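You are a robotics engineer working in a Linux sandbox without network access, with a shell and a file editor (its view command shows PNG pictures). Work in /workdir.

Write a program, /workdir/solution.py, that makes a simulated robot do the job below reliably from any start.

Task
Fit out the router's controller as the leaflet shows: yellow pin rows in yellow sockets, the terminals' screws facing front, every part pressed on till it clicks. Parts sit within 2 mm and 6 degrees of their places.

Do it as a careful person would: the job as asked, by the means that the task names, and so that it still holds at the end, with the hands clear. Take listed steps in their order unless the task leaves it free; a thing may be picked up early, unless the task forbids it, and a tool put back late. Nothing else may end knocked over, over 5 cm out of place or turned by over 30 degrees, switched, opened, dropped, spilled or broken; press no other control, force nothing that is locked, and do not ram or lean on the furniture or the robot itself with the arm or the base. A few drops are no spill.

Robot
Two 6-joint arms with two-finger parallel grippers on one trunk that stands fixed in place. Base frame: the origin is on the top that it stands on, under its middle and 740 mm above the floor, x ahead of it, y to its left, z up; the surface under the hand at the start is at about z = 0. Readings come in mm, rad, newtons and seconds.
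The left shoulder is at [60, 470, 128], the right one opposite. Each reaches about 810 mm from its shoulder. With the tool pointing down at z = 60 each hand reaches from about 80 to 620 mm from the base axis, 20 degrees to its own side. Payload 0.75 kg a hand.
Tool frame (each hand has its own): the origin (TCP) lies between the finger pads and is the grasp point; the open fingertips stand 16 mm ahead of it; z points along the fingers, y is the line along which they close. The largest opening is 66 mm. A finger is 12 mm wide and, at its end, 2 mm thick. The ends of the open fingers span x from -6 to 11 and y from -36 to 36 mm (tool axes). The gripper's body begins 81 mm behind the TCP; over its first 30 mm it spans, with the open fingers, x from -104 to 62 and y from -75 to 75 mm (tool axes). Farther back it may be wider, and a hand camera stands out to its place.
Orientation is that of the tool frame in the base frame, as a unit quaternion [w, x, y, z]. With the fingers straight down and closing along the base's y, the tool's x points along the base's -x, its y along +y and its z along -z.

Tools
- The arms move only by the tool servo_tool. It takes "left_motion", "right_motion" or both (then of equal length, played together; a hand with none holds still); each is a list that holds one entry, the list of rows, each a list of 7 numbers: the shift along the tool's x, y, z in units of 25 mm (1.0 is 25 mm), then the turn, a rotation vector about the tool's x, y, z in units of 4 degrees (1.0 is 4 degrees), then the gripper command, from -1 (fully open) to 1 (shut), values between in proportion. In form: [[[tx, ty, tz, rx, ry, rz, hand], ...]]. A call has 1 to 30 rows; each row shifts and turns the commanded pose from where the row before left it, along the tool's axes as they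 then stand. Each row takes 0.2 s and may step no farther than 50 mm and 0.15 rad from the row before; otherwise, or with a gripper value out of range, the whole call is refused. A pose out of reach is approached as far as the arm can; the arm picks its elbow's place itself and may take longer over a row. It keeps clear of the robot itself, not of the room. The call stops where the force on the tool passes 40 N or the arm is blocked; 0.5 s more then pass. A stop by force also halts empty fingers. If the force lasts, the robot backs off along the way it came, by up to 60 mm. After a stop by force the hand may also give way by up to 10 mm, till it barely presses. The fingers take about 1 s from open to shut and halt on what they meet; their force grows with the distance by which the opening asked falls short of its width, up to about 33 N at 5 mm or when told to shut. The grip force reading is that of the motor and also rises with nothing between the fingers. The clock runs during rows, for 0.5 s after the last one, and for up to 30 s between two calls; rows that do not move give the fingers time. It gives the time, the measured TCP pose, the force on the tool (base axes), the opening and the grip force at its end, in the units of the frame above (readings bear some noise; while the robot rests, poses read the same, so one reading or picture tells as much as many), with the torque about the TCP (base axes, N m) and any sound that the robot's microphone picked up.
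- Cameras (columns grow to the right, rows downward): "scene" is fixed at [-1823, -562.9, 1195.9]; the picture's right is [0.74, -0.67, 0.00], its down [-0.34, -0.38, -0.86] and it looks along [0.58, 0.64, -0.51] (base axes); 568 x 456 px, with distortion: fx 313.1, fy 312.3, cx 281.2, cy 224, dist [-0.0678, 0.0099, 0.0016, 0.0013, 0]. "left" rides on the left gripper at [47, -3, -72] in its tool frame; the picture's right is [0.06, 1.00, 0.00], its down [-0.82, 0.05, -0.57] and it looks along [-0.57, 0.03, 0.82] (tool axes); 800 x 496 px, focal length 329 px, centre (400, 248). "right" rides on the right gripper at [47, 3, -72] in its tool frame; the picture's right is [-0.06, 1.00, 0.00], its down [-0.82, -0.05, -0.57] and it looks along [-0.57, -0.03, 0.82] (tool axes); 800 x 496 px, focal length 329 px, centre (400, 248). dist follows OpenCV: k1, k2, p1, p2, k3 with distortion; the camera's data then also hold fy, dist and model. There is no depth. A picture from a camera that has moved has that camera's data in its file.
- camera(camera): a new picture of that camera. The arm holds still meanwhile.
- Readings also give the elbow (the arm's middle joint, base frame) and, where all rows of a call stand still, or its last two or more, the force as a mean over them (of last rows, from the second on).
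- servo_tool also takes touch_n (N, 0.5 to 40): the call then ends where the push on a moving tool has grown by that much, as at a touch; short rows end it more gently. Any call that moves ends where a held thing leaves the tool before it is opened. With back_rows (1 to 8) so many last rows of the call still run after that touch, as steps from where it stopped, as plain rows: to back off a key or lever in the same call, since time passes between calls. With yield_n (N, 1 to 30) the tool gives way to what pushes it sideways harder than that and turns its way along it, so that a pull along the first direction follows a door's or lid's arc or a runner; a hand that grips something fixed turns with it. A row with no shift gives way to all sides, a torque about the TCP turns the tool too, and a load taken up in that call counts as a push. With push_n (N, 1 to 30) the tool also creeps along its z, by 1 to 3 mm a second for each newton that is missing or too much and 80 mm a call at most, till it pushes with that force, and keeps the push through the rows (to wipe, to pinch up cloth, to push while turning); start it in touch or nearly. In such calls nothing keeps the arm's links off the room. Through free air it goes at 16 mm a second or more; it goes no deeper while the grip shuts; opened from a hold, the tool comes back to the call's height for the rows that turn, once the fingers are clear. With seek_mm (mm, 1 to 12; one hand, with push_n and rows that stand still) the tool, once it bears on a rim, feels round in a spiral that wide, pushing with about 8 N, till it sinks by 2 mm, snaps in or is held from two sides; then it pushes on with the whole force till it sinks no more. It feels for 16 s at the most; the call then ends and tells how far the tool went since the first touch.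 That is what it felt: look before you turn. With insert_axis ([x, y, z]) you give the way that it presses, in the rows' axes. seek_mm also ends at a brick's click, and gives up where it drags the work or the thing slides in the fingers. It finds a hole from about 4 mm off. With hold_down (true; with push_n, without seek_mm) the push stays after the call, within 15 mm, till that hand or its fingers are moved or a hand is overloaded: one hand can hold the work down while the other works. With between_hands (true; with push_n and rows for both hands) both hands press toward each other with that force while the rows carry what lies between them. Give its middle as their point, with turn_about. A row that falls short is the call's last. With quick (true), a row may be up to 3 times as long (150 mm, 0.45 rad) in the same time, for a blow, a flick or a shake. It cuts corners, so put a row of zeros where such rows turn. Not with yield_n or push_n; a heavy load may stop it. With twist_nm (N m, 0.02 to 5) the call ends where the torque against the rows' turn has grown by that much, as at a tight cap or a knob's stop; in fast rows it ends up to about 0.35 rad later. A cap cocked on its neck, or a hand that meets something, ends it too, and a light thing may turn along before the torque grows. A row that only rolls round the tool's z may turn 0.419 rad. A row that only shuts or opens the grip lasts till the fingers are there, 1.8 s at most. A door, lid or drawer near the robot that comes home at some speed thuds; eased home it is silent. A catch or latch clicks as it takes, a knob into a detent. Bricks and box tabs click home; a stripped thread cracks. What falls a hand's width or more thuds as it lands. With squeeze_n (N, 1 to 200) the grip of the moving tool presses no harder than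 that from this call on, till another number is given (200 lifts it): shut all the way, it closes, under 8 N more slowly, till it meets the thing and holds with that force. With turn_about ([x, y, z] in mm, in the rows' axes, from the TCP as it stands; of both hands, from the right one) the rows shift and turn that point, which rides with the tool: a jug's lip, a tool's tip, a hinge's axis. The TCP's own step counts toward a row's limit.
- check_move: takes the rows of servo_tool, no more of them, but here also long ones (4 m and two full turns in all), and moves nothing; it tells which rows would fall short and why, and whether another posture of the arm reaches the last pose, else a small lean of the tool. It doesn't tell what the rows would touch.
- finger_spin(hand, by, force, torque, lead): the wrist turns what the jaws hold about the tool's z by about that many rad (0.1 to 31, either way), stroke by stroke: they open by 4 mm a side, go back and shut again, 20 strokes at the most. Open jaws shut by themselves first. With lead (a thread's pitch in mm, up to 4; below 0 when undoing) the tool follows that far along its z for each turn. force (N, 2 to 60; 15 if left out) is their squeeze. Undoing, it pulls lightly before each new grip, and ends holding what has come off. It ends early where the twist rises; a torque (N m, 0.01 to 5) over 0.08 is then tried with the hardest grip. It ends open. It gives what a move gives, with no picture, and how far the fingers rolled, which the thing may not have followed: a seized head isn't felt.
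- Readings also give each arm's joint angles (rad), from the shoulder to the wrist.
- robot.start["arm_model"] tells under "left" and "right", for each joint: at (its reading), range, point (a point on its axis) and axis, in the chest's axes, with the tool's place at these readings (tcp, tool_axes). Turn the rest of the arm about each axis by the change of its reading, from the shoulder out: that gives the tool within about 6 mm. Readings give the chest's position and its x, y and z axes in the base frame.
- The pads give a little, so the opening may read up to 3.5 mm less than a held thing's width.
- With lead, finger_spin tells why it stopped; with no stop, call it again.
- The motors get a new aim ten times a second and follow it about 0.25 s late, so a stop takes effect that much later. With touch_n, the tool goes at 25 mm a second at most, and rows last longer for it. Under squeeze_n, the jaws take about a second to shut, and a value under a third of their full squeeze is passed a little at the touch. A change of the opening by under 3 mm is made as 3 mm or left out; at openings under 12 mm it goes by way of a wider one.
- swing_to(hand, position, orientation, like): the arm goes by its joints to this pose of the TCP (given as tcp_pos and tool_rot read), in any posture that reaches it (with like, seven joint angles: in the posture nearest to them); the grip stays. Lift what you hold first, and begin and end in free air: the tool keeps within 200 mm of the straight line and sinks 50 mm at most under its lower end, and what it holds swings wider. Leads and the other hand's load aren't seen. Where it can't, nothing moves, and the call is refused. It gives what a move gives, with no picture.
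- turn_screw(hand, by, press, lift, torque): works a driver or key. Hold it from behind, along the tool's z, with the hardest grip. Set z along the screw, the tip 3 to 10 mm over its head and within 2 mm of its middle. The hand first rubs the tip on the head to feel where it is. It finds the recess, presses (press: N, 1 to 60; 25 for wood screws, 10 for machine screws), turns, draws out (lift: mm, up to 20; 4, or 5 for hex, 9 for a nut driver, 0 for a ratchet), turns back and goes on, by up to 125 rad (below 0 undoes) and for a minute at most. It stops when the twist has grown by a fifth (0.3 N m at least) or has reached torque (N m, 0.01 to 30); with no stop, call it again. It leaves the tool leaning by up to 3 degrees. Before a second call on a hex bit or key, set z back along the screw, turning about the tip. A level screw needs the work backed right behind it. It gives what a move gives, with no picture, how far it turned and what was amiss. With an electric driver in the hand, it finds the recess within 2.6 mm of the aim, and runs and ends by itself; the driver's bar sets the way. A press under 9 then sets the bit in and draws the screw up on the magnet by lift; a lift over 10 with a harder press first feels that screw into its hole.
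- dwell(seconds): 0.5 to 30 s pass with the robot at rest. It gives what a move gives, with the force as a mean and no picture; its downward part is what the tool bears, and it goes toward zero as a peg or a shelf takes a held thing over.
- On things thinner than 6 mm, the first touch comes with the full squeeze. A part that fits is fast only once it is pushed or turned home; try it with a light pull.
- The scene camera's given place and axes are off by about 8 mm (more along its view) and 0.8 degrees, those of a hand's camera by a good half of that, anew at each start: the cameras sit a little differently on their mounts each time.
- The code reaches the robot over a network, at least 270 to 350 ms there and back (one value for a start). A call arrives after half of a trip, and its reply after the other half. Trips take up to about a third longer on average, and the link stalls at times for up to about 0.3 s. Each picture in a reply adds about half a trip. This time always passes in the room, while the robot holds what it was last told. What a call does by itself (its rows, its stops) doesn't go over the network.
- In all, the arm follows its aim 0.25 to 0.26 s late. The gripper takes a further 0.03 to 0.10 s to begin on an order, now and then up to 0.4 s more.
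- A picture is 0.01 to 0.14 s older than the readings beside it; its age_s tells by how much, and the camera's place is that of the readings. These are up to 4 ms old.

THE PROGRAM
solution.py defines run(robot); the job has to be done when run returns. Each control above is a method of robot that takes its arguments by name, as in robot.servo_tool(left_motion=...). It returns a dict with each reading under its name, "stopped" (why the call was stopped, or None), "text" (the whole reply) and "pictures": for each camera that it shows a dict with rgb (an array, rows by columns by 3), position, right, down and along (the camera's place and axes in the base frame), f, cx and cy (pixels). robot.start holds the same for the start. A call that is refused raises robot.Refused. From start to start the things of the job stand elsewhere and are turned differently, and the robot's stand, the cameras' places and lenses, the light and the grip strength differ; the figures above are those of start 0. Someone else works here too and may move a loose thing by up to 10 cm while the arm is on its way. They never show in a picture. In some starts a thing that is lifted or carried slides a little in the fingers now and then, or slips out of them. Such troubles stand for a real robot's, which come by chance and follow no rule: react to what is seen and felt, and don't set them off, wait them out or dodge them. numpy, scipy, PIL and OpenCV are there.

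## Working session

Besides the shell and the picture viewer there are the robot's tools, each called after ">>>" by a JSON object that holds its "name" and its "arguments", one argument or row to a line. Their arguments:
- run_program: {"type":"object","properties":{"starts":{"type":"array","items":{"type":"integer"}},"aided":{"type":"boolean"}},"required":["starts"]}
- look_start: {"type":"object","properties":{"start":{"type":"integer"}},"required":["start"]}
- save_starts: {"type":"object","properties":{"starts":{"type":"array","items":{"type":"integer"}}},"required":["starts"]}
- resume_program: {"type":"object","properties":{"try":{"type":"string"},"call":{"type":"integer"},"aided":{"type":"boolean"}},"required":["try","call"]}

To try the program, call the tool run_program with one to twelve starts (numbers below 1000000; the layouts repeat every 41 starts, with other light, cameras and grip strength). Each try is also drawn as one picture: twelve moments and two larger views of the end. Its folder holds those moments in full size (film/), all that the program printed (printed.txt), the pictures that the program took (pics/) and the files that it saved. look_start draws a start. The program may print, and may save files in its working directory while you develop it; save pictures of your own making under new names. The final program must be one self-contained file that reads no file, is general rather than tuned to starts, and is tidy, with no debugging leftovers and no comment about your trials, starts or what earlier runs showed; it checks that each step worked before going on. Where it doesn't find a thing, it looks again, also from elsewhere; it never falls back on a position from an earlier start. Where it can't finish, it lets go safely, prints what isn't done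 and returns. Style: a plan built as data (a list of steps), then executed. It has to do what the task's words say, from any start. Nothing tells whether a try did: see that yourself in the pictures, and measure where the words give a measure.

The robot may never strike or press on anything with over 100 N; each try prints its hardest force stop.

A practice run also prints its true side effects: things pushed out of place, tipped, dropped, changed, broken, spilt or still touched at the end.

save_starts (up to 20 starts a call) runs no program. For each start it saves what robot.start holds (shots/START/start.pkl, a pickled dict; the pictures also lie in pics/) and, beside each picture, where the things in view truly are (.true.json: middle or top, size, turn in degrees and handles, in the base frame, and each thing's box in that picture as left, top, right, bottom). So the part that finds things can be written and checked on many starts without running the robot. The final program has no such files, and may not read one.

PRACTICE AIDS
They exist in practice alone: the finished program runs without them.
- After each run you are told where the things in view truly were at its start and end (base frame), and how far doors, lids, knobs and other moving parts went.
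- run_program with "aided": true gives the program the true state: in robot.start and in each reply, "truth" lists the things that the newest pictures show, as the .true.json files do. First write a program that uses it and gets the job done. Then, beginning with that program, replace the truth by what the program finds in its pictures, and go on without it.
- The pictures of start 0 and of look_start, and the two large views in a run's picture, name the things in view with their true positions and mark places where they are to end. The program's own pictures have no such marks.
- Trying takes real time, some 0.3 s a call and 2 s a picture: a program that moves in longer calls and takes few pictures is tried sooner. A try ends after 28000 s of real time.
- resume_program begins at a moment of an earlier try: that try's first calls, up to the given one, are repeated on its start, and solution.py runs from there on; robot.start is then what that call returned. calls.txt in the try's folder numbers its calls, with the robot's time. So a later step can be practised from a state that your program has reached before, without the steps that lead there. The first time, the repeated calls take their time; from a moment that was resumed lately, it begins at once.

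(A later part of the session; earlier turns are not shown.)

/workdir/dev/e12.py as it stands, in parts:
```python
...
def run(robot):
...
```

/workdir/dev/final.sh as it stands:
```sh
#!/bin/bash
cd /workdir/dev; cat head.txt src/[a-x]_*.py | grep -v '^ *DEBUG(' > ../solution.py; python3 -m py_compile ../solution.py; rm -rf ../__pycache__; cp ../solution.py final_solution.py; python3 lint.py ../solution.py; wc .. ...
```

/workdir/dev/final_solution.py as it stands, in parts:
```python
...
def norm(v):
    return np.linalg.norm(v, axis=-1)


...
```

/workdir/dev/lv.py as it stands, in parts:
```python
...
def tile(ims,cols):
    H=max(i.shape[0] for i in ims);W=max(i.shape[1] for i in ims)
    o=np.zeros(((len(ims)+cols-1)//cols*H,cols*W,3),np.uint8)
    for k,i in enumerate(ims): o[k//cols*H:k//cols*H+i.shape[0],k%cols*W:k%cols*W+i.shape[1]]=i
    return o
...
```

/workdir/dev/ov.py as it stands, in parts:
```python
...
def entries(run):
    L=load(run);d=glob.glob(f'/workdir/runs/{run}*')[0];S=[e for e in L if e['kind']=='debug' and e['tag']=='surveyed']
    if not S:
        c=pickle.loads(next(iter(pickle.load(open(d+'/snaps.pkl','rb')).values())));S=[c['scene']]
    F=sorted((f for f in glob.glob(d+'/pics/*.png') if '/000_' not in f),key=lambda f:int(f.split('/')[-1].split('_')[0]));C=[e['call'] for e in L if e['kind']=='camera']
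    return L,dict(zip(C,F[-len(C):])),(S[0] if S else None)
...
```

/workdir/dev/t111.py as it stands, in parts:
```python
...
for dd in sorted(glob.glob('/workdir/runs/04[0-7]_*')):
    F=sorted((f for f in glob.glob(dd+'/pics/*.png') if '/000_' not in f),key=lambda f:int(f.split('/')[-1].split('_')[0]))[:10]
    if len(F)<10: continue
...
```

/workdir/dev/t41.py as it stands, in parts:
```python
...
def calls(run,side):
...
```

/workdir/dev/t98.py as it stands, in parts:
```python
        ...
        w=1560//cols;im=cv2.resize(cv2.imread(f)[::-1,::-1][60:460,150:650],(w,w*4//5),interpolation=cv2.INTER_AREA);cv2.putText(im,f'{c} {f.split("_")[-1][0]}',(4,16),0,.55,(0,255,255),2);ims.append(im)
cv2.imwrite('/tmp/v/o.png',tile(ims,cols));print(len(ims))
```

>>> {"name": "run_program", "arguments": {
  "starts": [2032,23,105,1056,113,146],
  "aided": true
}}

```text
start 2032: the program ran to its end; ended at 1019 s after 380 calls; force stops 2, the hardest at 40 N; side effects: none; picture: runs/069_start2032/film.png
truly, at the start (base frame, mm): stepper driver middle [414.0, -104.0, 11.0], turned -122.0 degrees; stepper driver middle [329.0, -13.0, 20.0], turned -152.0 degrees; stepper driver middle [444.0, 274.0, 11.0], turned -32.0 degrees; processor module middle [137.0, 221.0, 8.0], turned 99.0 degrees; relay middle [409.0, -49.0, 8.0], turned 9.0 degrees; motor terminal middle [368.0, 215.0, 21.0], turned -88.0 degrees; motor terminal middle [333.0, 222.0, 21.0], turned -82.0 degrees; motor terminal middle [365.0, 131.0, 21.0], turned -120.0 degrees; power terminal middle [268.0, 123.0, 16.0], turned 89.0 degrees; cover middle [332.0, -331.0, 8.0], turned 13.0 degrees; fan middle [240.0, -221.0, 14.0], turned -84.0 degrees; speed knob middle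 [368.0, -214.0, 9.0], turned 121.0 degrees; controller leaflet middle [602.0, -97.0, 133.0], turned -93.0 degrees
truly, at the end (base frame, mm): stepper driver middle [351.0, -96.0, 23.0], turned -89.0 degrees; stepper driver middle [351.0, -50.0, 23.0], turned -90.0 degrees; processor module middle [312.0, -42.0, 21.0], turned -89.0 degrees; relay middle [409.0, -49.0, 8.0], turned 9.0 degrees; cover middle [332.0, -331.0, 8.0], turned 13.0 degrees; fan middle [240.0, -221.0, 14.0], turned -84.0 degrees; speed knob middle [368.0, -214.0, 9.0], turned 121.0 degrees; rest button middle [275.0, -608.0, 21.0], turned -90.0 degrees; stop pin middle [330.0, -608.0, 26.0], turned -90.0 degrees; heel post middle [385.0, -630.0, 31.0], turned -90.0 degrees; rest button middle [275.0, -660.0, 21.0], turned -90.0 degrees; stop pin middle [330.0, -660.0, 26.0], turned -90.0 degrees; heel post middle [385.0, -690.0, 31.0], turned -90.0 degrees; rest button middle [275.0, -712.0, 21.0], turned -90.0 degrees; stop pin middle [330.0, -712.0, 26.0], turned -90.0 degrees
                                                                                                                                                                                                                                                                                                                                                                                                                                                                                                                                                                                                                                                                                                                                                                                                                                                                                                                                                                                                                                                                                                                                                                                                                                                                                                                                                                           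                                                                                                                                                                                                                                                                                                                                                                                                                                                                                                                                                                                                                                                                                                                                                                                                                                                                                                                                                                                                                                                                                                                                                                                                                       .

start 23: the program ran to its end; ended at 848 s after 323 calls; force stops 1, the hardest at 40 N; side effects: none; picture: runs/069_start23/film.png
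truly, at the start (base frame, mm): stepper driver middle [414.0, -104.0, 11.0], turned -122.0 degrees; stepper driver middle [329.0, -13.0, 20.0], turned -152.0 degrees; stepper driver middle [444.0, 274.0, 11.0], turned -32.0 degrees; processor module middle [137.0, 221.0, 8.0], turned 99.0 degrees; relay middle [409.0, -49.0, 8.0], turned 9.0 degrees; motor terminal middle [368.0, 215.0, 21.0], turned -88.0 degrees; motor terminal middle [333.0, 222.0, 21.0], turned -82.0 degrees; motor terminal middle [365.0, 131.0, 21.0], turned -120.0 degrees; power terminal middle [268.0, 123.0, 16.0], turned 89.0 degrees; cover middle [332.0, -331.0, 8.0], turned 13.0 degrees; fan middle [240.0, -221.0, 14.0], turned -84.0 degrees; speed knob middle [368.0, -214.0, 9.0], turned 121.0 degrees; controller leaflet middle [602.0, -97.0, 133.0], turned -93.0 degrees
truly, at the end (base frame, mm): stepper driver middle [351.0, -96.0, 23.0], turned -90.0 degrees; stepper driver middle [351.0, -4.0, 23.0], turned -90.0 degrees; stepper driver middle [351.0, -50.0, 23.0], turned -89.0 degrees; processor module middle [312.0, -41.0, 20.0], turned -90.0 degrees; relay middle [409.0, -49.0, 8.0], turned 9.0 degrees; motor terminal middle [368.0, 215.0, 21.0], turned -88.0 degrees; motor terminal middle [333.0, 222.0, 21.0], turned -82.0 degrees; motor terminal middle [365.0, 131.0, 21.0], turned -120.0 degrees; power terminal middle [268.0, 123.0, 16.0], turned 89.0 degrees; cover middle [332.0, -331.0, 8.0], turned 13.0 degrees; fan middle [240.0, -221.0, 14.0], turned -84.0 degrees; speed knob middle [368.0, -214.0, 9.0], turned 121.0 degrees; rest button middle [275.0, -608.0, 21.0], turned -90.0 degrees; stop pin middle [330.0, -608.0, 26.0], turned -90.0 degrees; heel post middle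 [385.0, -630.0, 31.0], turned -90.0 degrees; rest button middle [275.0, -660.0, 21.0], turned -90.0 degrees
                                                                                                                                                                                                                                                                                                                                                                                                                                                                                                                                                                                                                                                                                                                                                                                                                                                                                                                                                                                                                                                                                                                                                                                                                                                                                                                                                                                                                                                                                                                                                                                                                                                                                                                                                                                                                                                                                                                                                                                                                                                                                                                                                                                                                                                                                                                                                                                   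                                                                                                                                                                                                               .

start 105: the program ran to its end; ended at 617 s after 239 calls; force stops 0; side effects: none; picture: runs/069_start105/film.png
truly, at the start (base frame, mm): stepper driver middle [414.0, -104.0, 11.0], turned -122.0 degrees; stepper driver middle [329.0, -13.0, 20.0], turned -152.0 degrees; stepper driver middle [444.0, 274.0, 11.0], turned -32.0 degrees; relay middle [409.0, -49.0, 8.0], turned 9.0 degrees; motor terminal middle [368.0, 215.0, 21.0], turned -88.0 degrees; motor terminal middle [333.0, 222.0, 21.0], turned -82.0 degrees; motor terminal middle [365.0, 131.0, 21.0], turned -120.0 degrees; power terminal middle [268.0, 123.0, 16.0], turned 89.0 degrees; cover middle [332.0, -331.0, 8.0], turned 13.0 degrees; fan middle [240.0, -221.0, 14.0], turned -84.0 degrees; speed knob middle [368.0, -214.0, 9.0], turned 121.0 degrees; controller leaflet middle [602.0, -97.0, 133.0], turned -93.0 degrees
truly, at the end (base frame, mm): stepper driver middle [351.0, -4.0, 23.0], turned -89.0 degrees; stepper driver middle [351.0, -50.0, 23.0], turned -89.0 degrees; stepper driver middle [351.0, -96.0, 23.0], turned -90.0 degrees; processor module middle [312.0, -41.0, 20.0], turned -89.0 degrees; relay middle [409.0, -49.0, 8.0], turned 9.0 degrees; motor terminal middle [368.0, 215.0, 21.0], turned -88.0 degrees; motor terminal middle [333.0, 222.0, 21.0], turned -82.0 degrees; motor terminal middle [365.0, 131.0, 21.0], turned -120.0 degrees; power terminal middle [268.0, 123.0, 16.0], turned 89.0 degrees; cover middle [332.0, -331.0,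 8.0], turned 13.0 degrees; fan middle [240.0, -221.0, 14.0], turned -84.0 degrees; speed knob middle [368.0, -214.0, 9.0], turned 121.0 degrees; rest button middle [275.0, -608.0, 21.0], turned -90.0 degrees; stop pin middle [330.0, -608.0, 26.0], turned -90.0 degrees; heel post middle [385.0, -630.0, 31.0], turned -90.0 degrees; rest button middle [275.0, -660.0, 21.0], turned -90.0 degrees
                                                                                                                                                                                                                                                                                                                                                                                                                                                                                                                                                                                                                                                                                                                                                                                                                                                                                                                                                                                                                                                                                                                                                                                                                                                                                                                                                                                                                                                                                                                                                                                                                                                                                                                                                                                                                                                                                                                                                                                                                                                                                    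                                                                                                                                                                                                                                                                                                                                                                                                                                                                                                              .

start 1056: the program ran to its end; ended at 719 s after 272 calls; force stops 0; side effects: none; picture: runs/069_start1056/film.png
truly, at the start (base frame, mm): stepper driver middle [416.0, -26.0, 11.0], turned -48.0 degrees; stepper driver middle [362.0, 12.0, 11.0], turned -111.0 degrees; processor module middle [284.0, -58.0, 19.0], turned -22.0 degrees; fuse middle [254.0, 190.0, 12.0], turned 87.0 degrees; motor terminal middle [320.0, 153.0, 21.0], turned -119.0 degrees; motor terminal middle [254.0, 90.0, 21.0], turned -87.0 degrees; motor terminal middle [326.0, 99.0, 21.0], turned -122.0 degrees; cover middle [305.0, -363.0, 8.0], turned -130.0 degrees; fan middle [399.0, -186.0, 14.0], turned 100.0 degrees; controller leaflet middle [551.0, -156.0, 133.0], turned -92.0 degrees
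truly, at the end (base frame, mm): stepper driver middle [301.0, -100.0, 23.0], turned -88.0 degrees; stepper driver middle [301.0, -54.0, 23.0], turned -89.0 degrees; stepper driver middle [301.0, -146.0, 23.0], turned -89.0 degrees; processor module middle [262.0, -92.0, 20.0], turned -90.0 degrees; cover middle [305.0, -363.0, 8.0], turned -130.0 degrees; fan middle [399.0, -186.0, 14.0], turned 100.0 degrees; speed knob middle [19.0, -172.0, 9.0], turned -17.0 degrees; stop pin middle [280.0, -658.0, 26.0], turned -90.0 degrees; rest button middle [225.0, -658.0, 21.0], turned -90.0 degrees; heel post middle [335.0, -680.0, 31.0], turned -90.0 degrees; controller leaflet middle [551.0, -156.0, 133.0], turned -92.0 degrees; stop pin middle [280.0, -710.0, 26.0], turned -90.0 degrees; rest button middle [225.0, -710.0, 21.0], turned -90.0 degrees; heel post middle [335.0, -740.0, 31.0], turned -90.0 degrees; stop pin middle [280.0, -762.0, 26.0], turned -90.0 degrees; rest button middle [225.0, -762.0, 21.0], turned -90.0 degrees
                                                                                                                                                                                                                                                                                                                                                                                                                                                                                                                                                                                                                                                                                                                                                                                                                                                                                                                                                                                                                                                                                                                                                                                                                                                                                                                                                                                                       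                                                                                                                                                                                                                                                                                                                                                                                                                                                                                                                                                                                                                                                                                                                                                                                                                                                                                                                                                                                                                                                                                                                                                                                           .

start 113: the program ran to its end; ended at 772 s after 298 calls; force stops 0; side effects: none; picture: runs/069_start113/film.png
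truly, at the start (base frame, mm): stepper driver middle [416.0, -26.0, 11.0], turned -48.0 degrees; stepper driver middle [362.0, 12.0, 11.0], turned -111.0 degrees; processor module middle [284.0, -58.0, 19.0], turned -22.0 degrees; motor terminal middle [320.0, 153.0, 21.0], turned -119.0 degrees; motor terminal middle [254.0, 90.0, 21.0], turned -87.0 degrees; motor terminal middle [326.0, 99.0, 21.0], turned -122.0 degrees; cover middle [305.0, -363.0, 8.0], turned -130.0 degrees; fan middle [399.0, -186.0, 14.0], turned 100.0 degrees; controller leaflet middle [551.0, -156.0, 133.0], turned -92.0 degrees
truly, at the end (base frame, mm): stepper driver middle [301.0, -100.0, 23.0], turned -89.0 degrees; stepper driver middle [301.0, -146.0, 23.0], turned -89.0 degrees; stepper driver middle [301.0, -54.0, 23.0], turned -90.0 degrees; processor module middle [262.0, -92.0, 20.0], turned -89.0 degrees; motor terminal middle [326.0, 99.0, 21.0], turned -122.0 degrees; power terminal middle [220.0, 67.0, 21.0], turned -90.0 degrees; cover middle [305.0, -363.0, 8.0], turned -130.0 degrees; fan middle [399.0, -186.0, 14.0], turned 100.0 degrees; speed knob middle [19.0, -172.0, 9.0], turned -17.0 degrees; stop pin middle [280.0, -658.0, 26.0], turned -90.0 degrees; rest button middle [225.0, -658.0, 21.0], turned -90.0 degrees; heel post middle [335.0, -680.0, 31.0], turned -90.0 degrees; stop pin middle [280.0, -710.0, 26.0], turned -90.0 degrees; controller leaflet middle [551.0, -156.0, 133.0], turned -92.0 degrees; rest button middle [225.0, -710.0, 21.0], turned -90.0 degrees; heel post middle [335.0, -740.0, 31.0], turned -90.0 degrees
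                                                                                                                                                                                                                                                                                                                                                                                                                                                                                                                                                                                                                                                                                                                                                                                                                                                                                                                                                                                                                                                                                                                                                                                                                                                                                                                                                                                                                                                                                                                                                                                                                                                                                                                                                                                                                                                                                                                                                                                                                                                                                                                                                                                                                                                                                                                                                                                                                                                                                                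                                                                                                  .

start 146: the program ran to its end; ended at 883 s after 331 calls; force stops 1, the hardest at 40 N; side effects: none; picture: runs/069_start146/film.png
truly, at the start (base frame, mm): stepper driver middle [414.0, -104.0, 11.0], turned -122.0 degrees; stepper driver middle [329.0, -13.0, 20.0], turned -152.0 degrees; stepper driver middle [444.0, 274.0, 11.0], turned -32.0 degrees; relay middle [409.0, -49.0, 8.0], turned 9.0 degrees; motor terminal middle [368.0, 215.0, 21.0], turned -88.0 degrees; motor terminal middle [333.0, 222.0, 21.0], turned -82.0 degrees; motor terminal middle [365.0, 131.0, 21.0], turned -120.0 degrees; power terminal middle [268.0, 123.0, 16.0], turned 89.0 degrees; cover middle [332.0, -331.0, 8.0], turned 13.0 degrees; fan middle [240.0, -221.0, 14.0], turned -84.0 degrees; speed knob middle [368.0, -214.0, 9.0], turned 121.0 degrees; controller leaflet middle [602.0, -97.0, 133.0], turned -93.0 degrees
truly, at the end (base frame, mm): stepper driver middle [351.0, -4.0, 23.0], turned -88.0 degrees; stepper driver middle [351.0, -96.0, 23.0], turned -90.0 degrees; stepper driver middle [351.0, -50.0, 23.0], turned -90.0 degrees; processor module middle [312.0, -42.0, 21.0], turned -89.0 degrees; relay middle [409.0, -49.0, 8.0], turned 9.0 degrees; motor terminal middle [368.0, 215.0, 21.0], turned -88.0 degrees; motor terminal middle [333.0, 222.0, 21.0], turned -82.0 degrees; motor terminal middle [365.0, 131.0, 21.0], turned -120.0 degrees; power terminal middle [268.0, 123.0, 16.0], turned 89.0 degrees; cover middle [332.0, -331.0, 8.0], turned 13.0 degrees; fan middle [240.0, -221.0, 14.0], turned -84.0 degrees; speed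 knob middle [368.0, -214.0, 9.0], turned 121.0 degrees; rest button middle [275.0, -608.0, 21.0], turned -90.0 degrees; stop pin middle [330.0, -608.0, 26.0], turned -90.0 degrees; heel post middle [385.0, -630.0, 31.0], turned -90.0 degrees; rest button middle [275.0, -660.0, 21.0], turned -90.0 degrees
                                                                                                                                                                                                                                                                                                                                                                                                                                                                                                                                                                                                                                                                                                                                                                                                                                                                                                                                                                                                                                                                                                                                                                                                                                                                                                                                                                                                                                                                                                                                                                                                                                                                                                                                                                                                                                                                                                                                                                                                                                                                                                                                                                             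                                                                                                                                                                                                                                                                                                                                                                                                                     .
```

```bash
cd /workdir/runs; n=$(ls -d 0*/ | tail -1 | cut -c1-3); for r in ${n}_*; do echo == $r; grep -E 'PICK|Backing|PUT|SHOVE|Done|Giving|slipped|rocked|CRASH' $r/printed.txt | awk '/rocked/{l=$0;next}{if(l)print l;l="";print}' | cut -c1-90 | head -22; done
```

```text
== 069_start105
28 PICK driver side left cost 1.58 at [327.0, -13.0, 21.0] tilt 88.49 width 20.3 opening 3
Backing off: the left arm was held up.
The driver has slipped out of the fingers.
45 PICK driver side left cost 1.49 at [327.0, -12.0, 20.0] tilt 91.24 width 20.3 opening 3
67 rocked pull 19 rise 19.15 opening 19.4
106 PICK driver side left cost 0.58 at [440.0, 276.0, 13.0] tilt 179.09 width 20.3 opening
155 PICK driver side right cost 0.58 at [413.0, -104.0, 12.0] tilt 178.21 width 20.3 openi
Done: fit the stepper drivers.
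203 PICK module side left cost 0.84 at [133.0, 224.0, 7.0] tilt 0.0 width 13.1 opening 27.
Done: fit the processor module.
Done: check the parts on the board.
== 069_start1056
28 PICK module side right cost 0.84 at [285.0, -56.0, 20.0] tilt 0.0 width 13.1 opening 27
Backing off: the right arm was held up.
The module has slipped out of the fingers.
42 PICK module side right cost 0.89 at [285.0, -62.0, 23.0] tilt 9.93 width 13.1 opening 2
Backing off: the right arm was held up.
The module has slipped out of the fingers.
55 PICK module side right cost 1.79 at [285.0, -61.0, 25.0] tilt 10.18 width 44.3 opening 
63 rocked pull 7 rise 4.78 opening 38.0
65 PUT module side right place [120.0, -90.0, 0.0, -0.0, -0.0, -179.0]
75 PICK driver side left cost 5.02 at [227.0, 29.0, 12.0] tilt 106.52 width 20.3 opening 3
Backing off: the driver is not where it was.
127 PICK driver side left cost 1.37 at [416.0, -25.0, 13.0] tilt 179.17 width 20.3 opening
175 PICK driver side left cost 0.62 at [362.0, 15.0, 12.0] tilt 179.25 width 20.3 opening 
Done: fit the stepper drivers.
227 PICK module side right cost 1.6 at [121.0, -82.0, 6.0] tilt 0.0 width 44.3 opening 58.
Done: fit the processor module.
Done: check the parts on the board.
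== 069_start113
28 PICK module side right cost 0.84 at [286.0, -53.0, 18.0] tilt 0.0 width 13.1 opening 27
Backing off: the right arm was held up.
The module has slipped out of the fingers.
42 PICK module side right cost 0.88 at [286.0, -59.0, 21.0] tilt 8.71 width 13.1 opening 2
57 rocked pull 12 rise 12.13 opening 12.3
59 PUT module side right place [120.0, -90.0, 0.0, 0.0, 0.0, -89.0]
Backing off: the driver is not where it was.
70 PICK driver side left cost 2.4 at [227.0, 30.0, 13.0] tilt 97.38 width 20.3 opening 34.
Backing off: the driver is not as expected.
80 PICK driver side left cost 0.62 at [362.0, 15.0, 14.0] tilt 179.31 width 20.3 opening 3
132 PICK driver side left cost 1.28 at [435.0, 29.0, 14.0] tilt 170.05 width 20.3 opening 
180 PICK driver side left cost 3.16 at [227.0, 33.0, 12.0] tilt 105.77 width 20.3 opening 
Done: fit the stepper drivers.
225 PICK module side right cost 1.56 at [120.0, -88.0, 10.0] tilt 0.0 width 44.3 opening 5
Done: fit the processor module.
Done: check the parts on the board.
== 069_start146
28 PICK driver side left cost 1.45 at [327.0, -13.0, 20.0] tilt 89.81 width 20.3 opening 3
Backing off: the left arm was held up.
The driver has slipped out of the fingers.
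41 PICK driver side right cost 1.12 at [326.0, -11.0, 21.0] tilt 93.17 width 20.3 opening 
66 rocked pull 21 rise 4.77 opening 19.5
Backing off: the driver is caught on something.
72 PICK driver side right cost 1.2 at [327.0, -14.0, 23.0] tilt 76.84 width 20.3 opening 3
95 rocked pull 21 rise 6.93 opening 19.5
Backing off: the right arm was held up.
The driver has slipped out of the fingers.
102 PICK driver side right cost 2.19 at [326.0, -12.0, 22.0] tilt 81.25 width 20.3 opening
Backing off: the grip on the driver is not right.
112 PICK driver side right cost 2.62 at [326.0, -13.0, 23.0] tilt 83.6 width 20.3 opening 
136 rocked pull 23 rise 9.16 opening 19.5
Backing off: the right arm was held up.
The driver has slipped out of the fingers.
142 PICK driver side right cost 2.6 at [327.0, -14.0, 27.0] tilt 68.84 width 20.3 opening 
Backing off: the grip on the driver is not right.
152 PICK driver side left cost 2.25 at [326.0, -11.0, 19.0] tilt 79.32 width 20.3 opening 
161 rocked pull 6 rise 5.3 opening 19.5
202 PICK driver side left cost 0.58 at [441.0, 276.0, 13.0] tilt 179.74 width 20.3 opening
247 PICK driver side right cost 0.59 at [412.0, -103.0, 12.0] tilt 176.6 width 20.3 openin
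== 069_start2032
28 PICK driver side left cost 1.42 at [328.0, -13.0, 21.0] tilt 89.54 width 20.3 opening 3
Backing off: the left arm was held up.
The driver has slipped out of the fingers.
41 PICK driver side right cost 1.1 at [327.0, -11.0, 21.0] tilt 92.28 width 20.3 opening 3
60 rocked pull 15 rise 1.97 opening 19.5
Backing off: the driver is caught on something.
66 PICK driver side right cost 1.21 at [329.0, -14.0, 23.0] tilt 77.92 width 20.3 opening 
83 rocked pull 16 rise 2.05 opening 19.5
Backing off: the driver is caught on something.
91 PICK driver side left cost 0.58 at [441.0, 275.0, 13.0] tilt 178.28 width 20.3 opening 
139 PICK driver side right cost 0.58 at [412.0, -104.0, 14.0] tilt 179.81 width 20.3 openi
147 PUT driver side right place [180.0, 0.0, 22.0, 174.3, 45.1, 0.0]
155 PICK driver side right cost 1.38 at [329.0, -15.0, 25.0] tilt 67.85 width 20.3 opening
Backing off: the grip on the driver is not right.
165 PICK driver side right cost 1.6 at [329.0, -15.0, 23.0] tilt 68.47 width 20.3 opening 
Backing off: the grip on the driver is not right.
176 PICK driver side right cost 3.16 at [327.0, -15.0, 21.0] tilt 75.81 width 20.3 opening
193 rocked pull 16 rise 7.36 opening 11.6
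Backing off: the right arm was held up.
The driver has slipped out of the fingers.
200 PICK driver side right cost 3.35 at [328.0, -17.0, 26.0] tilt 55.6 width 20.3 opening 
Backing off: the grip on the driver is not right.
== 069_start23
28 PICK driver side left cost 1.49 at [328.0, -15.0, 21.0] tilt 88.75 width 20.3 opening 3
Backing off: the left arm was held up.
The driver has slipped out of the fingers.
41 PICK driver side right cost 1.15 at [326.0, -13.0, 21.0] tilt 93.49 width 20.3 opening 
63 rocked pull 17 rise 2.31 opening 19.7
Backing off: the driver is caught on something.
69 PICK driver side right cost 1.14 at [329.0, -15.0, 24.0] tilt 80.33 width 20.3 opening 
Backing off: the grip on the driver is not right.
80 PICK driver side right cost 2.83 at [326.0, -12.0, 16.0] tilt 83.66 width 20.3 opening 
100 rocked pull 18 rise 6.53 opening 19.7
Backing off: the right arm was held up.
The driver has slipped out of the fingers.
107 PICK driver side right cost 2.7 at [328.0, -18.0, 24.0] tilt 76.24 width 20.3 opening 
125 rocked pull 16 rise 5.61 opening 19.7
Backing off: the right arm was held up.
The driver has slipped out of the fingers.
132 PICK driver side right cost 3.09 at [329.0, -17.0, 27.0] tilt 61.4 width 20.3 opening 
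147 rocked pull 13 rise 12.91 opening 19.7
188 PICK driver side left cost 0.58 at [441.0, 273.0, 13.0] tilt 179.71 width 20.3 opening
232 PICK driver side left cost 3.48 at [412.0, -105.0, 14.0] tilt 177.98 width 15.3 openin
Done: fit the stepper drivers.
286 PICK module side left cost 0.84 at [135.0, 222.0, 8.0] tilt 0.0 width 13.1 opening 27.
```

```bash
cd /workdir/dev; export OMP_NUM_THREADS=1 OPENBLAS_NUM_THREADS=1; cat > t118.py <<'E'
from ov import *
L,d,S=entries(sys.argv[1]);at=np.array(eval(sys.argv[4]))
for e in L:
    if e['kind'] not in('debug','start','note') and int(sys.argv[2])<=e['call']<=int(sys.argv[3]):
        o=e['o'];side='left' if 'left_motion' in e['args'] or e['args'].get('camera')=='left' or e['args'].get('hand')=='left' else 'right'
        t=[t for t in o.get('truth',[]) if norm(np.array(t['centre'])-at)<25]
        print(e['call'],side[0],o.get(side+'_tcp_pos'),'F',o.get(side+'_force'),'op',o.get(side+'_opening'),(o.get('stopped') or '')[:60],[(x['centre'],x['yaw'],x.get('tilt')) for x in t])
E
python3 t118.py 069_start2032 50 61 329,-13,20;  python3 t118.py 069_start146 50 67 329,-13,20; python3 t118.py 069_start105 53 67 329,-13,20; grep -E 'PICK|Backing|PUT|SHOVE|Done|Giving|slipped|CRASH' ../runs/069_start2032/printed.txt | tail -12 | cut -c1-120
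```

```text
50 r [330.6, -14.6, 33.4] F [3.8, 6.2, 0.3] op 19.5  [([329.0, -13.0, 19.0], 123.0, 93)]
51 r [330.6, -14.7, 33.7] F [-2.2, -4.2, -17.3] op 19.5  [([329.0, -13.0, 20.0], 129.0, 92)]
52 r [330.9, -14.1, 33.7] F [-3.9, -10.2, 1.5] op 19.5  [([329.0, -13.0, 20.0], 119.0, 93)]
53 r [331.2, -16.6, 34.0] F [7.0, 18.5, -15.0] op 19.5  [([329.0, -14.0, 20.0], -76.0, 86)]
54 r [331.5, -15.6, 34.4] F [-5.2, -19.0, 0.9] op 19.5  [([329.0, -14.0, 20.0], -76.0, 87)]
55 r [331.3, -16.7, 34.3] F [14.2, 28.9, -7.2] op 19.5  [([329.0, -14.0, 20.0], -77.0, 84)]
56 r [331.5, -15.7, 34.8] F [-7.3, -19.1, -0.2] op 19.5  [([329.0, -14.0, 20.0], -77.0, 87)]
57 r [331.2, -17.1, 35.1] F [11.8, 24.1, -9.8] op 19.5  [([329.0, -14.0, 21.0], -77.0, 82)]
58 r [331.5, -16.2, 35.0] F [-5.8, -17.5, 0.6] op 19.5  [([329.0, -14.0, 21.0], -75.0, 84)]
59 r [331.7, -17.8, 35.2] F [10.4, 21.4, -11.9] op 19.5  [([329.0, -14.0, 21.0], -76.0, 80)]
60 r [331.8, -16.6, 35.4] F [-1.6, -13.0, -4.3] op 19.5  [([329.0, -14.0, 21.0], -74.0, 83)]
61 r [332.0, -18.1, 35.5] F [-1.8, -2.9, -0.4] op 19.5 stopped in row 10 (right hand): the force on the tool passed [([329.0, -14.0, 21.0], -74.0, 78)]
50 r [330.6, -14.0, 33.5] F [-2.9, -6.7, 0.1] op 19.5  [([329.0, -13.0, 19.0], 122.0, 92)]
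51 r [330.7, -14.5, 34.2] F [-2.0, -4.1, -10.3] op 19.5  [([329.0, -13.0, 20.0], -123.0, 90)]
52 r [331.1, -13.8, 34.1] F [-11.1, -25.0, -0.2] op 19.5  [([329.0, -13.0, 20.0], 114.0, 91)]
53 r [330.9, -15.4, 34.4] F [10.7, 22.7, -9.9] op 19.5  [([329.0, -14.0, 20.0], -73.0, 86)]
54 r [331.2, -14.4, 34.7] F [-2.5, -9.8, 0.1] op 19.5  [([329.0, -13.0, 20.0], -66.0, 89)]
55 r [331.1, -16.0, 34.8] F [14.8, 29.2, -5.3] op 19.5  [([329.0, -14.0, 20.0], -71.0, 84)]
56 r [331.2, -14.9, 35.2] F [-3.6, -11.6, 1.0] op 19.5  [([329.0, -13.0, 20.0], -70.0, 87)]
57 r [331.3, -16.5, 35.4] F [12.2, 25.1, -7.8] op 19.5  [([329.0, -14.0, 21.0], -72.0, 82)]
58 r [331.7, -15.4, 35.6] F [-10.0, -24.9, -8.2] op 19.5  [([329.0, -14.0, 21.0], -71.0, 84)]
59 r [331.5, -17.0, 35.8] F [9.7, 20.6, -16.9] op 19.5  [([329.0, -14.0, 21.0], -73.0, 79)]
60 r [332.0, -15.8, 36.2] F [-1.6, -9.4, -4.0] op 19.5  [([329.0, -14.0, 21.0], -72.0, 82)]
61 r [331.6, -17.3, 36.4] F [13.5, 28.2, -12.4] op 19.5  [([329.0, -14.0, 21.0], -73.0, 78)]
62 r [331.7, -15.9, 36.8] F [-7.4, -20.5, -7.5] op 19.5  [([329.0, -14.0, 21.0], -73.0, 81)]
63 r [331.8, -17.6, 37.0] F [12.6, 23.9, -18.1] op 19.5  [([329.0, -15.0, 22.0], -72.0, 76)]
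64 r [331.9, -15.9, 37.5] F [-10.1, -27.4, -11.4] op 19.5  [([329.0, -14.0, 21.0], -72.0, 81)]
65 r [331.8, -17.8, 37.6] F [17.5, 33.6, -12.6] op 19.5  [([329.0, -15.0, 22.0], -72.0, 75)]
66 r [332.0, -16.3, 38.3] F [-9.2, -25.0, -12.8] op 19.5  [([329.0, -14.0, 22.0], -71.0, 80)]
67 r [332.5, -17.9, 38.3] F [-2.4, -7.6, -2.4] op 19.5 stopped in row 10 (right hand): the force on the tool passed [([329.0, -15.0, 22.0], -71.0, 75)]
53 r [300.9, -57.6, 86.8] F [0.8, 0.4, -1.7] op 9.9  []
54 r [263.8, -68.6, 82.7] F [-2.8, -3.6, -3.1] op 66.0  []
55 r None F None op None  []
56 r [296.1, -54.9, 75.7] F [1.7, 2.3, -1.1] op 58.1  []
57 r None F None op None  []
58 r [292.4, -57.7, 53.0] F [1.8, 4.3, -1.5] op 58.1  []
59 r None F None op None  []
60 r [291.5, -59.3, 39.9] F [3.5, 6.6, -0.8] op 58.1  []
61 r [290.9, -58.9, 40.0] F [3.5, 6.8, 0.7] op 43.6  []
62 r [291.1, -58.7, 41.0] F [-2.2, -4.2, -18.8] op 43.2  []
63 r [287.8, -60.5, 44.7] F [5.2, 16.5, -8.2] op 38.0  []
64 r [291.0, -58.5, 79.5] F [-1.7, -4.0, -2.3] op 38.0  []
65 r None F None op None  []
66 r [230.9, -219.2, 269.0] F [1.5, 0.2, 0.4] op 38.0  []
67 r [121.0, -93.0, 64.2] F [-0.4, -2.1, -3.9] op 38.0  []
200 PICK driver side right cost 3.35 at [328.0, -17.0, 26.0] tilt 55.6 width 20.3 opening 34.3 lean 34.69
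Backing off: the grip on the driver is not right.
211 PICK driver side right cost 1.14 at [328.0, -17.0, 25.0] tilt 57.06 width 20.3 opening 34.3 lean 6.4
272 PICK driver side left cost 0.58 at [178.0, 1.0, 13.0] tilt 179.42 width 20.3 opening 34.3 lean 0.58
Done: fit the stepper drivers.
Backing off: the module is not where it was.
321 PICK module side left cost 0.84 at [134.0, 224.0, 9.0] tilt 0.0 width 13.1 opening 27.1 lean 0.0
Backing off: the module has slid in the fingers.
339 PUT module side left place [150.0, -0.0, 0.0, -0.0, -0.0, -179.0]
345 PICK module side right cost 0.86 at [153.0, -2.0, 8.0] tilt 0.0 width 13.1 opening 27.1 lean 0.0
Done: fit the processor module.
Done: check the parts on the board.
```

```bash
cd /workdir/dev; ./final.sh; cat head.txt; md5sum ../solution.py
```

```text
twice MERIT
twice MATERIAL
  2364  14894 119122 ../solution.py
"""Fit out the router's controller as its leaflet shows, with two arms and their hand cameras.

Both hands first look the table over, which also calibrates the arms. Each part is then examined closely, picked up,
passed to the other hand if it has to be turned upright, guided onto its socket by sight and pressed till it clicks.
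"""
298433dc15771c340ba91c088f46ab51  ../solution.py
```

>>> {"name": "run_program", "arguments": {
  "starts": [2994,2997,2998,2999,3000,3002]
}}

```text
start 2994: the program ran to its end; ended at 1339 s after 574 calls; force stops 0; side effects: none; picture: runs/070_start2994/film.png
truly, at the start (base frame, mm): stepper driver middle [318.0, 17.0, 7.0], turned 100.0 degrees; stepper driver middle [278.0, 238.0, 11.0], turned -100.0 degrees; processor module middle [324.0, 157.0, 18.0], turned -39.0 degrees; fuse middle [299.0, 301.0, 2.0], turned 44.0 degrees; motor terminal middle [276.0, 134.0, 21.0], turned -81.0 degrees; motor terminal middle [229.0, 165.0, 21.0], turned -107.0 degrees; motor terminal middle [322.0, 105.0, 21.0], turned -117.0 degrees; power terminal middle [238.0, -32.0, 16.0], turned -121.0 degrees; cover middle [97.0, -255.0, 8.0], turned 147.0 degrees; fan middle [319.0, -274.0, 14.0], turned -85.0 degrees; speed knob middle [400.0, -179.0, 9.0], turned -1.0 degrees; controller leaflet middle [550.0, -163.0, 133.0], turned -86.0 degrees
truly, at the end (base frame, mm): stepper driver middle [301.0, -146.0, 23.0], turned -90.0 degrees; motor terminal middle [217.0, -120.0, 22.0], turned -90.0 degrees; motor terminal middle [217.0, -32.0, 22.0], turned -90.0 degrees; motor terminal middle [217.0, -76.0, 22.0], turned -90.0 degrees; power terminal middle [217.0, -166.0, 22.0], turned -90.0 degrees; cover middle [283.0, -100.0, 50.0], turned -90.0 degrees; fan middle [283.0, -100.0, 59.0], turned -90.0 degrees; speed knob middle [262.0, -174.0, 55.0], turned -61.0 degrees; stop pin middle [280.0, -658.0, 26.0], turned -90.0 degrees; rest button middle [225.0, -658.0, 21.0], turned -90.0 degrees; heel post middle [335.0, -680.0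, 31.0], turned -90.0 degrees; controller leaflet middle [550.0, -163.0, 133.0], turned -86.0 degrees; stop pin middle [280.0, -710.0, 26.0], turned -90.0 degrees; rest button middle [225.0, -710.0, 21.0], turned -90.0 degrees; heel post middle [335.0, -740.0, 31.0], turned -90.0 degrees; stop pin middle [280.0, -762.0, 26.0], turned -90.0 degrees
Done: look the table over.
Done: fit the stepper drivers.
Done: fit the processor module.
Done: fit the relay.
Done: fit the fuse.
Done: fit the motor terminals.
Done: fit the power terminal.
Done: check the parts on the board.
Done: fit the cover.
Done: fit the fan.
Done: fit the speed knob.

start 2997: the program ran to its end; ended at 1342 s after 576 calls; force stops 0; side effects: none; picture: runs/070_start2997/film.png
truly, at the start (base frame, mm): stepper driver middle [423.0, -96.0, 11.0], turned 53.0 degrees; fuse middle [395.0, -185.0, 2.0], turned 91.0 degrees; motor terminal middle [298.0, 156.0, 21.0], turned -66.0 degrees; cover middle [81.0, -170.0, 8.0], turned 147.0 degrees; fan middle [258.0, -272.0, 14.0], turned 131.0 degrees; speed knob middle [423.0, -320.0, 9.0], turned -128.0 degrees; controller leaflet middle [559.0, -33.0, 133.0], turned -96.0 degrees
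truly, at the end (base frame, mm): stepper driver middle [301.0, -4.0, 23.0], turned -89.0 degrees; stepper driver middle [301.0, -50.0, 23.0], turned -88.0 degrees; stepper driver middle [301.0, -96.0, 23.0], turned -90.0 degrees; cover middle [283.0, -50.0, 50.0], turned -90.0 degrees; fan middle [283.0, -50.0, 60.0], turned -179.0 degrees; speed knob middle [262.0, -124.0, 55.0], turned 154.0 degrees; stop pin middle [280.0, -608.0, 26.0], turned -90.0 degrees; rest button middle [225.0, -608.0, 21.0], turned -90.0 degrees; heel post middle [335.0, -630.0, 31.0], turned -90.0 degrees; stop pin middle [280.0, -660.0, 26.0], turned -90.0 degrees; rest button middle [225.0, -660.0, 21.0], turned -90.0 degrees; heel post middle [335.0, -690.0, 31.0], turned -90.0 degrees; stop pin middle [280.0, -712.0, 26.0], turned -90.0 degrees
Done: look the table over.
Done: fit the stepper drivers.
Done: fit the processor module.
Done: fit the relay.
Done: fit the fuse.
Done: fit the motor terminals.
Done: fit the power terminal.
Done: check the parts on the board.
Done: fit the cover.
Done: fit the fan.
Done: fit the speed knob.

start 2998: the program ran to its end; ended at 1282 s after 579 calls; force stops 0; side effects: none; picture: runs/070_start2998/film.png
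truly, at the start (base frame, mm): stepper driver middle [364.0, 150.0, 17.0], turned 163.0 degrees; stepper driver middle [225.0, -174.0, 11.0], turned -38.0 degrees; processor module middle [430.0, -107.0, 8.0], turned -72.0 degrees; fuse middle [309.0, -278.0, 2.0], turned 39.0 degrees; motor terminal middle [301.0, 92.0, 21.0], turned -106.0 degrees; motor terminal middle [277.0, 159.0, 21.0], turned -110.0 degrees; motor terminal middle [270.0, 109.0, 21.0], turned -90.0 degrees; power terminal middle [264.0, 10.0, 8.0], turned -145.0 degrees; cover middle [276.0, -411.0, 8.0], turned -132.0 degrees; fan middle [402.0, -247.0, 14.0], turned 14.0 degrees; controller leaflet middle [600.0, -98.0, 133.0], turned -92.0 degrees
truly, at the end (base frame, mm): processor module middle [312.0, -92.0, 20.0], turned -89.0 degrees; relay middle [312.0, -34.0, 24.0], turned -89.0 degrees; fuse middle [312.0, -140.0, 21.0], turned -88.0 degrees; motor terminal middle [267.0, -76.0, 22.0], turned -89.0 degrees; motor terminal middle [267.0, -120.0, 22.0], turned -90.0 degrees; motor terminal middle [267.0, -32.0, 22.0], turned -89.0 degrees; power terminal middle [267.0, -166.0, 22.0], turned -89.0 degrees; cover middle [333.0, -100.0, 50.0], turned -90.0 degrees; fan middle [333.0, -100.0, 59.0], turned 0.0 degrees; speed knob middle [312.0, -174.0, 55.0], turned -130.0 degrees; rest button middle [275.0, -658.0, 21.0], turned -90.0 degrees; stop pin middle [330.0, -658.0, 26.0], turned -90.0 degrees; heel post middle [385.0, -680.0, 31.0], turned -90.0 degrees; rest button middle [275.0, -710.0, 21.0], turned -90.0 degrees; stop pin middle [330.0, -710.0, 26.0], turned -90.0 degrees; heel post middle [385.0, -740.0, 31.0], turned -90.0 degrees
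Done: look the table over.
Done: fit the stepper drivers.
Done: fit the processor module.
Done: fit the relay.
Backing off: the grip on the fuse is not right.
Done: fit the fuse.
Done: fit the motor terminals.
Done: fit the power terminal.
Done: check the parts on the board.
Done: fit the cover.
Done: fit the fan.
Done: fit the speed knob.

start 2999: the program ran to its end; ended at 1479 s after 664 calls; force stops 0; side effects: none; picture: runs/070_start2999/film.png
truly, at the start (base frame, mm): stepper driver middle [452.0, 339.0, 11.0], turned 36.0 degrees; stepper driver middle [375.0, 236.0, 17.0], turned 8.0 degrees; stepper driver middle [421.0, 387.0, 11.0], turned 160.0 degrees; processor module middle [425.0, 248.0, 12.0], turned -36.0 degrees; motor terminal middle [322.0, 274.0, 21.0], turned -79.0 degrees; motor terminal middle [358.0, 283.0, 21.0], turned -66.0 degrees; cover middle [145.0, -144.0, 8.0], turned 62.0 degrees; fan middle [427.0, 140.0, 14.0], turned -77.0 degrees; speed knob middle [441.0, -159.0, 9.0], turned 45.0 degrees; heel post middle [385.0, -530.0, 31.0], turned -90.0 degrees; stop pin middle [330.0, -560.0, 26.0], turned -90.0 degrees; heel post middle [385.0, -590.0, 31.0], turned -90.0 degrees; stop pin middle [330.0, -612.0, 26.0], turned -90.0 degrees; clamping leaflet middle [584.0, -810.0, 133.0], turned -90.0 degrees
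truly, at the end (base frame, mm): motor terminal middle [267.0, 118.0, 22.0], turned -89.0 degrees; motor terminal middle [267.0, 74.0, 22.0], turned -90.0 degrees; motor terminal middle [267.0, 30.0, 22.0], turned -90.0 degrees; power terminal middle [267.0, -16.0, 22.0], turned -90.0 degrees; cover middle [333.0, 50.0, 50.0], turned -90.0 degrees; fan middle [333.0, 50.0, 60.0], turned -89.0 degrees; speed knob middle [312.0, -24.0, 55.0], turned -15.0 degrees; rest button middle [275.0, -508.0, 21.0], turned -90.0 degrees; stop pin middle [330.0, -508.0, 26.0], turned -90.0 degrees; heel post middle [385.0, -530.0, 31.0], turned -90.0 degrees; rest button middle [275.0, -560.0, 21.0], turned -90.0 degrees; stop pin middle [330.0, -560.0, 26.0], turned -90.0 degrees; heel post middle [385.0, -590.0, 31.0], turned -90.0 degrees; rest button middle [275.0, -612.0, 21.0], turned -90.0 degrees; stop pin middle [330.0, -612.0, 26.0], turned -90.0 degrees
Done: look the table over.
Backing off: the driver is not as expected.
Done: fit the stepper drivers.
Done: fit the processor module.
Done: fit the relay.
Done: fit the fuse.
Done: fit the motor terminals.
Done: fit the power terminal.
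Done: check the parts on the board.
Done: fit the cover.
Done: fit the fan.
Done: fit the speed knob.

start 3000: the program ran to its end; ended at 1452 s after 629 calls; force stops 0; side effects: none; picture: runs/070_start3000/film.png
truly, at the start (base frame, mm): stepper driver middle [237.0, 69.0, 7.0], turned 13.0 degrees; stepper driver middle [336.0, 130.0, 17.0], turned -87.0 degrees; processor module middle [421.0, 234.0, 14.0], turned -27.0 degrees; relay middle [461.0, 345.0, 8.0], turned 116.0 degrees; fuse middle [431.0, 281.0, 2.0], turned -162.0 degrees; motor terminal middle [348.0, 335.0, 21.0], turned -71.0 degrees; motor terminal middle [261.0, 330.0, 16.0], turned -92.0 degrees; motor terminal middle [359.0, 223.0, 21.0], turned -75.0 degrees; power terminal middle [257.0, 144.0, 16.0], turned -107.0 degrees; cover middle [324.0, -301.0, 8.0], turned -4.0 degrees; fan middle [467.0, -16.0, 14.0], turned 75.0 degrees; heel post middle [385.0, -530.0, 31.0], turned -90.0 degrees; stop pin middle [330.0, -560.0, 26.0], turned -90.0 degrees; heel post middle [385.0, -590.0, 31.0], turned -90.0 degrees; stop pin middle [330.0, -612.0, 26.0], turned -90.0 degrees; clamping leaflet middle [584.0, -810.0, 133.0], turned -90.0 degrees
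truly, at the end (base frame, mm): stepper driver middle [351.0, 50.0, 23.0], turned -88.0 degrees; motor terminal middle [267.0, 74.0, 22.0], turned -89.0 degrees; motor terminal middle [267.0, 30.0, 22.0], turned -90.0 degrees; motor terminal middle [267.0, 118.0, 22.0], turned -89.0 degrees; power terminal middle [267.0, -16.0, 22.0], turned -90.0 degrees; cover middle [333.0, 50.0, 50.0], turned -90.0 degrees; fan middle [333.0, 50.0, 59.0], turned 90.0 degrees; rest button middle [275.0, -508.0, 21.0], turned -90.0 degrees; stop pin middle [330.0, -508.0, 26.0], turned -90.0 degrees; heel post middle [385.0, -530.0, 31.0], turned -90.0 degrees; rest button middle [275.0, -560.0, 21.0], turned -90.0 degrees; stop pin middle [330.0, -560.0, 26.0], turned -90.0 degrees; heel post middle [385.0, -590.0, 31.0], turned -90.0 degrees; rest button middle [275.0, -612.0, 21.0], turned -90.0 degrees; stop pin middle [330.0, -612.0, 26.0], turned -90.0 degrees
Done: look the table over.
Done: fit the stepper drivers.
Done: fit the processor module.
Done: fit the relay.
Done: fit the fuse.
Done: fit the motor terminals.
Done: fit the power terminal.
Done: check the parts on the board.
Done: fit the cover.
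Done: fit the fan.
Done: fit the speed knob.

start 3002: the program ran to its end; ended at 1403 s after 591 calls; force stops 1, the hardest at 40 N; side effects: none; picture: runs/070_start3002/film.png
truly, at the start (base frame, mm): stepper driver middle [369.0, 224.0, 11.0], turned 82.0 degrees; cover middle [190.0, -290.0, 8.0], turned -177.0 degrees; fan middle [332.0, -106.0, 14.0], turned 137.0 degrees; speed knob middle [339.0, -200.0, 9.0], turned 65.0 degrees; controller leaflet middle [493.0, -6.0, 133.0], turned -91.0 degrees
truly, at the end (base frame, mm): stepper driver middle [250.0, -146.0, 23.0], turned -89.0 degrees; motor terminal middle [167.0, -76.0, 22.0], turned -90.0 degrees; motor terminal middle [167.0, -32.0, 22.0], turned -89.0 degrees; motor terminal middle [167.0, -120.0, 22.0], turned -89.0 degrees; power terminal middle [167.0, -166.0, 22.0], turned -89.0 degrees; cover middle [233.0, -100.0, 50.0], turned -90.0 degrees; fan middle [233.0, -100.0, 59.0], turned 1.0 degrees; stop pin middle [230.0, -658.0, 26.0], turned -90.0 degrees; heel post middle [285.0, -680.0, 31.0], turned -90.0 degrees; stop pin middle [230.0, -710.0, 26.0], turned -90.0 degrees; heel post middle [285.0, -740.0, 31.0], turned -90.0 degrees
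Done: look the table over.
Backing off: the driver is not where it was.
Done: fit the stepper drivers.
Done: fit the processor module.
Done: fit the relay.
Backing off: the left arm was held up.
Done: fit the fuse.
Done: fit the motor terminals.
Done: fit the power terminal.
Done: check the parts on the board.
Done: fit the cover.
Done: fit the fan.
Done: fit the speed knob.
```

```bash
cd /workdir/dev; head -c 600 ../runs/070_start3002/calls.txt; python3 - <<'E'
C=[l.split() for l in open('/workdir/runs/070_start3002/calls.txt')]
print(''.join({'camera':'C','servo_tool':'s','swing_to':'w'}[c[3]] for c in C)[380:])
E
ls ../runs/070_start3002/pics | tail -4; cat ../runs/070_start3002/pics/$(ls ../runs/070_start3002/pics | tail -2 | head -1) | head -c 600
```

```text
1 1.0 s swing_to
2 3.7 s servo_tool
3 4.8 s swing_to
4 8.9 s servo_tool
5 12.1 s servo_tool
6 12.5 s camera
7 15.6 s servo_tool
8 16.0 s camera
9 19.1 s servo_tool
10 19.4 s camera
11 25.8 s servo_tool
12 26.2 s camera
13 30.5 s servo_tool
14 30.9 s camera
15 35.5 s servo_tool
16 38.8 s servo_tool
17 39.1 s camera
18 42.3 s servo_tool
19 42.7 s camera
20 45.8 s servo_tool
21 46.1 s camera
22 52.5 s servo_tool
23 52.9 s camera
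24 57.1 s servo_tool
25 57.5 s camera
26 62.0 s servo_tool
27 95.5 s servo_tool
28 95.9 s camera
29 108.9 s servo_tool
30 109.2 s camera
31 112.2 s servo_tool
32 112.6 s ssssssCssCsCsCsssCsCsCsCsCsssssssCssCsCssCssCssssssssCssCsCssCsCsssCsCsssCssCsCssCssssssssssCssCsCsCssCsCsCsCssCsCssCsCsCsCsssCsssCsCssCssssssssssssCsCsCsCsssCssCsCssCssssssssssssCssCssCsCsssCssCsCssCsssssssssCs
633_right.json
633_right.png
643_right.json
643_right.png
{"position": [210.3, -223.8, 183.0], "right": [-0.9963, 0.0541, 0.0675], "down": [0.083, 0.8174, 0.5702], "along": [-0.0244, 0.5736, -0.8188], "f": 329.2, "cx": 400.0, "cy": 248.0, "age_s": 0.036}
```

```bash
cd /workdir/dev; cat > t119.py <<'E'
# t119.py run... : review pictures (before the cover) and the last picture of final-build tries
import sys,glob,cv2,numpy as np
from lv import tile
ims=[]
for r in sys.argv[1:]:
    d='/workdir/runs/'+r
    C=[l.split() for l in open(d+'/calls.txt')];N=len(C);C=[int(c[0]) for c in C if c[3]=='camera']
    F=sorted((f for f in glob.glob(d+'/pics/*.png') if '/000_' not in f),key=lambda f:int(f.split('/')[-1].split('_')[0]))[-len(C):]
    i=min((i for i in range(len(C)-11) if C[i]>N-260),key=lambda i:C[i+11]-C[i])
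    for j in (i+2,i+4,i+8,len(C)-1):
        im=cv2.imread(F[j])[::-1,::-1][70:470,150:650];im=cv2.resize(im,(390,312),interpolation=cv2.INTER_AREA);im=np.uint8(255*(im/255)**.75)
        cv2.putText(im,f'{r[9:]} {C[j]}',(4,16),0,.55,(0,255,255),2);ims.append(im)
cv2.imwrite('/tmp/v/o.png',tile(ims,4))
E
python3 t119.py 070_start2994 070_start2997 070_start2998; cp /tmp/v/o.png /tmp/v/o1.png; python3 t119.py 070_start2999 070_start3000 070_start3002
```

```text
(no output)
```

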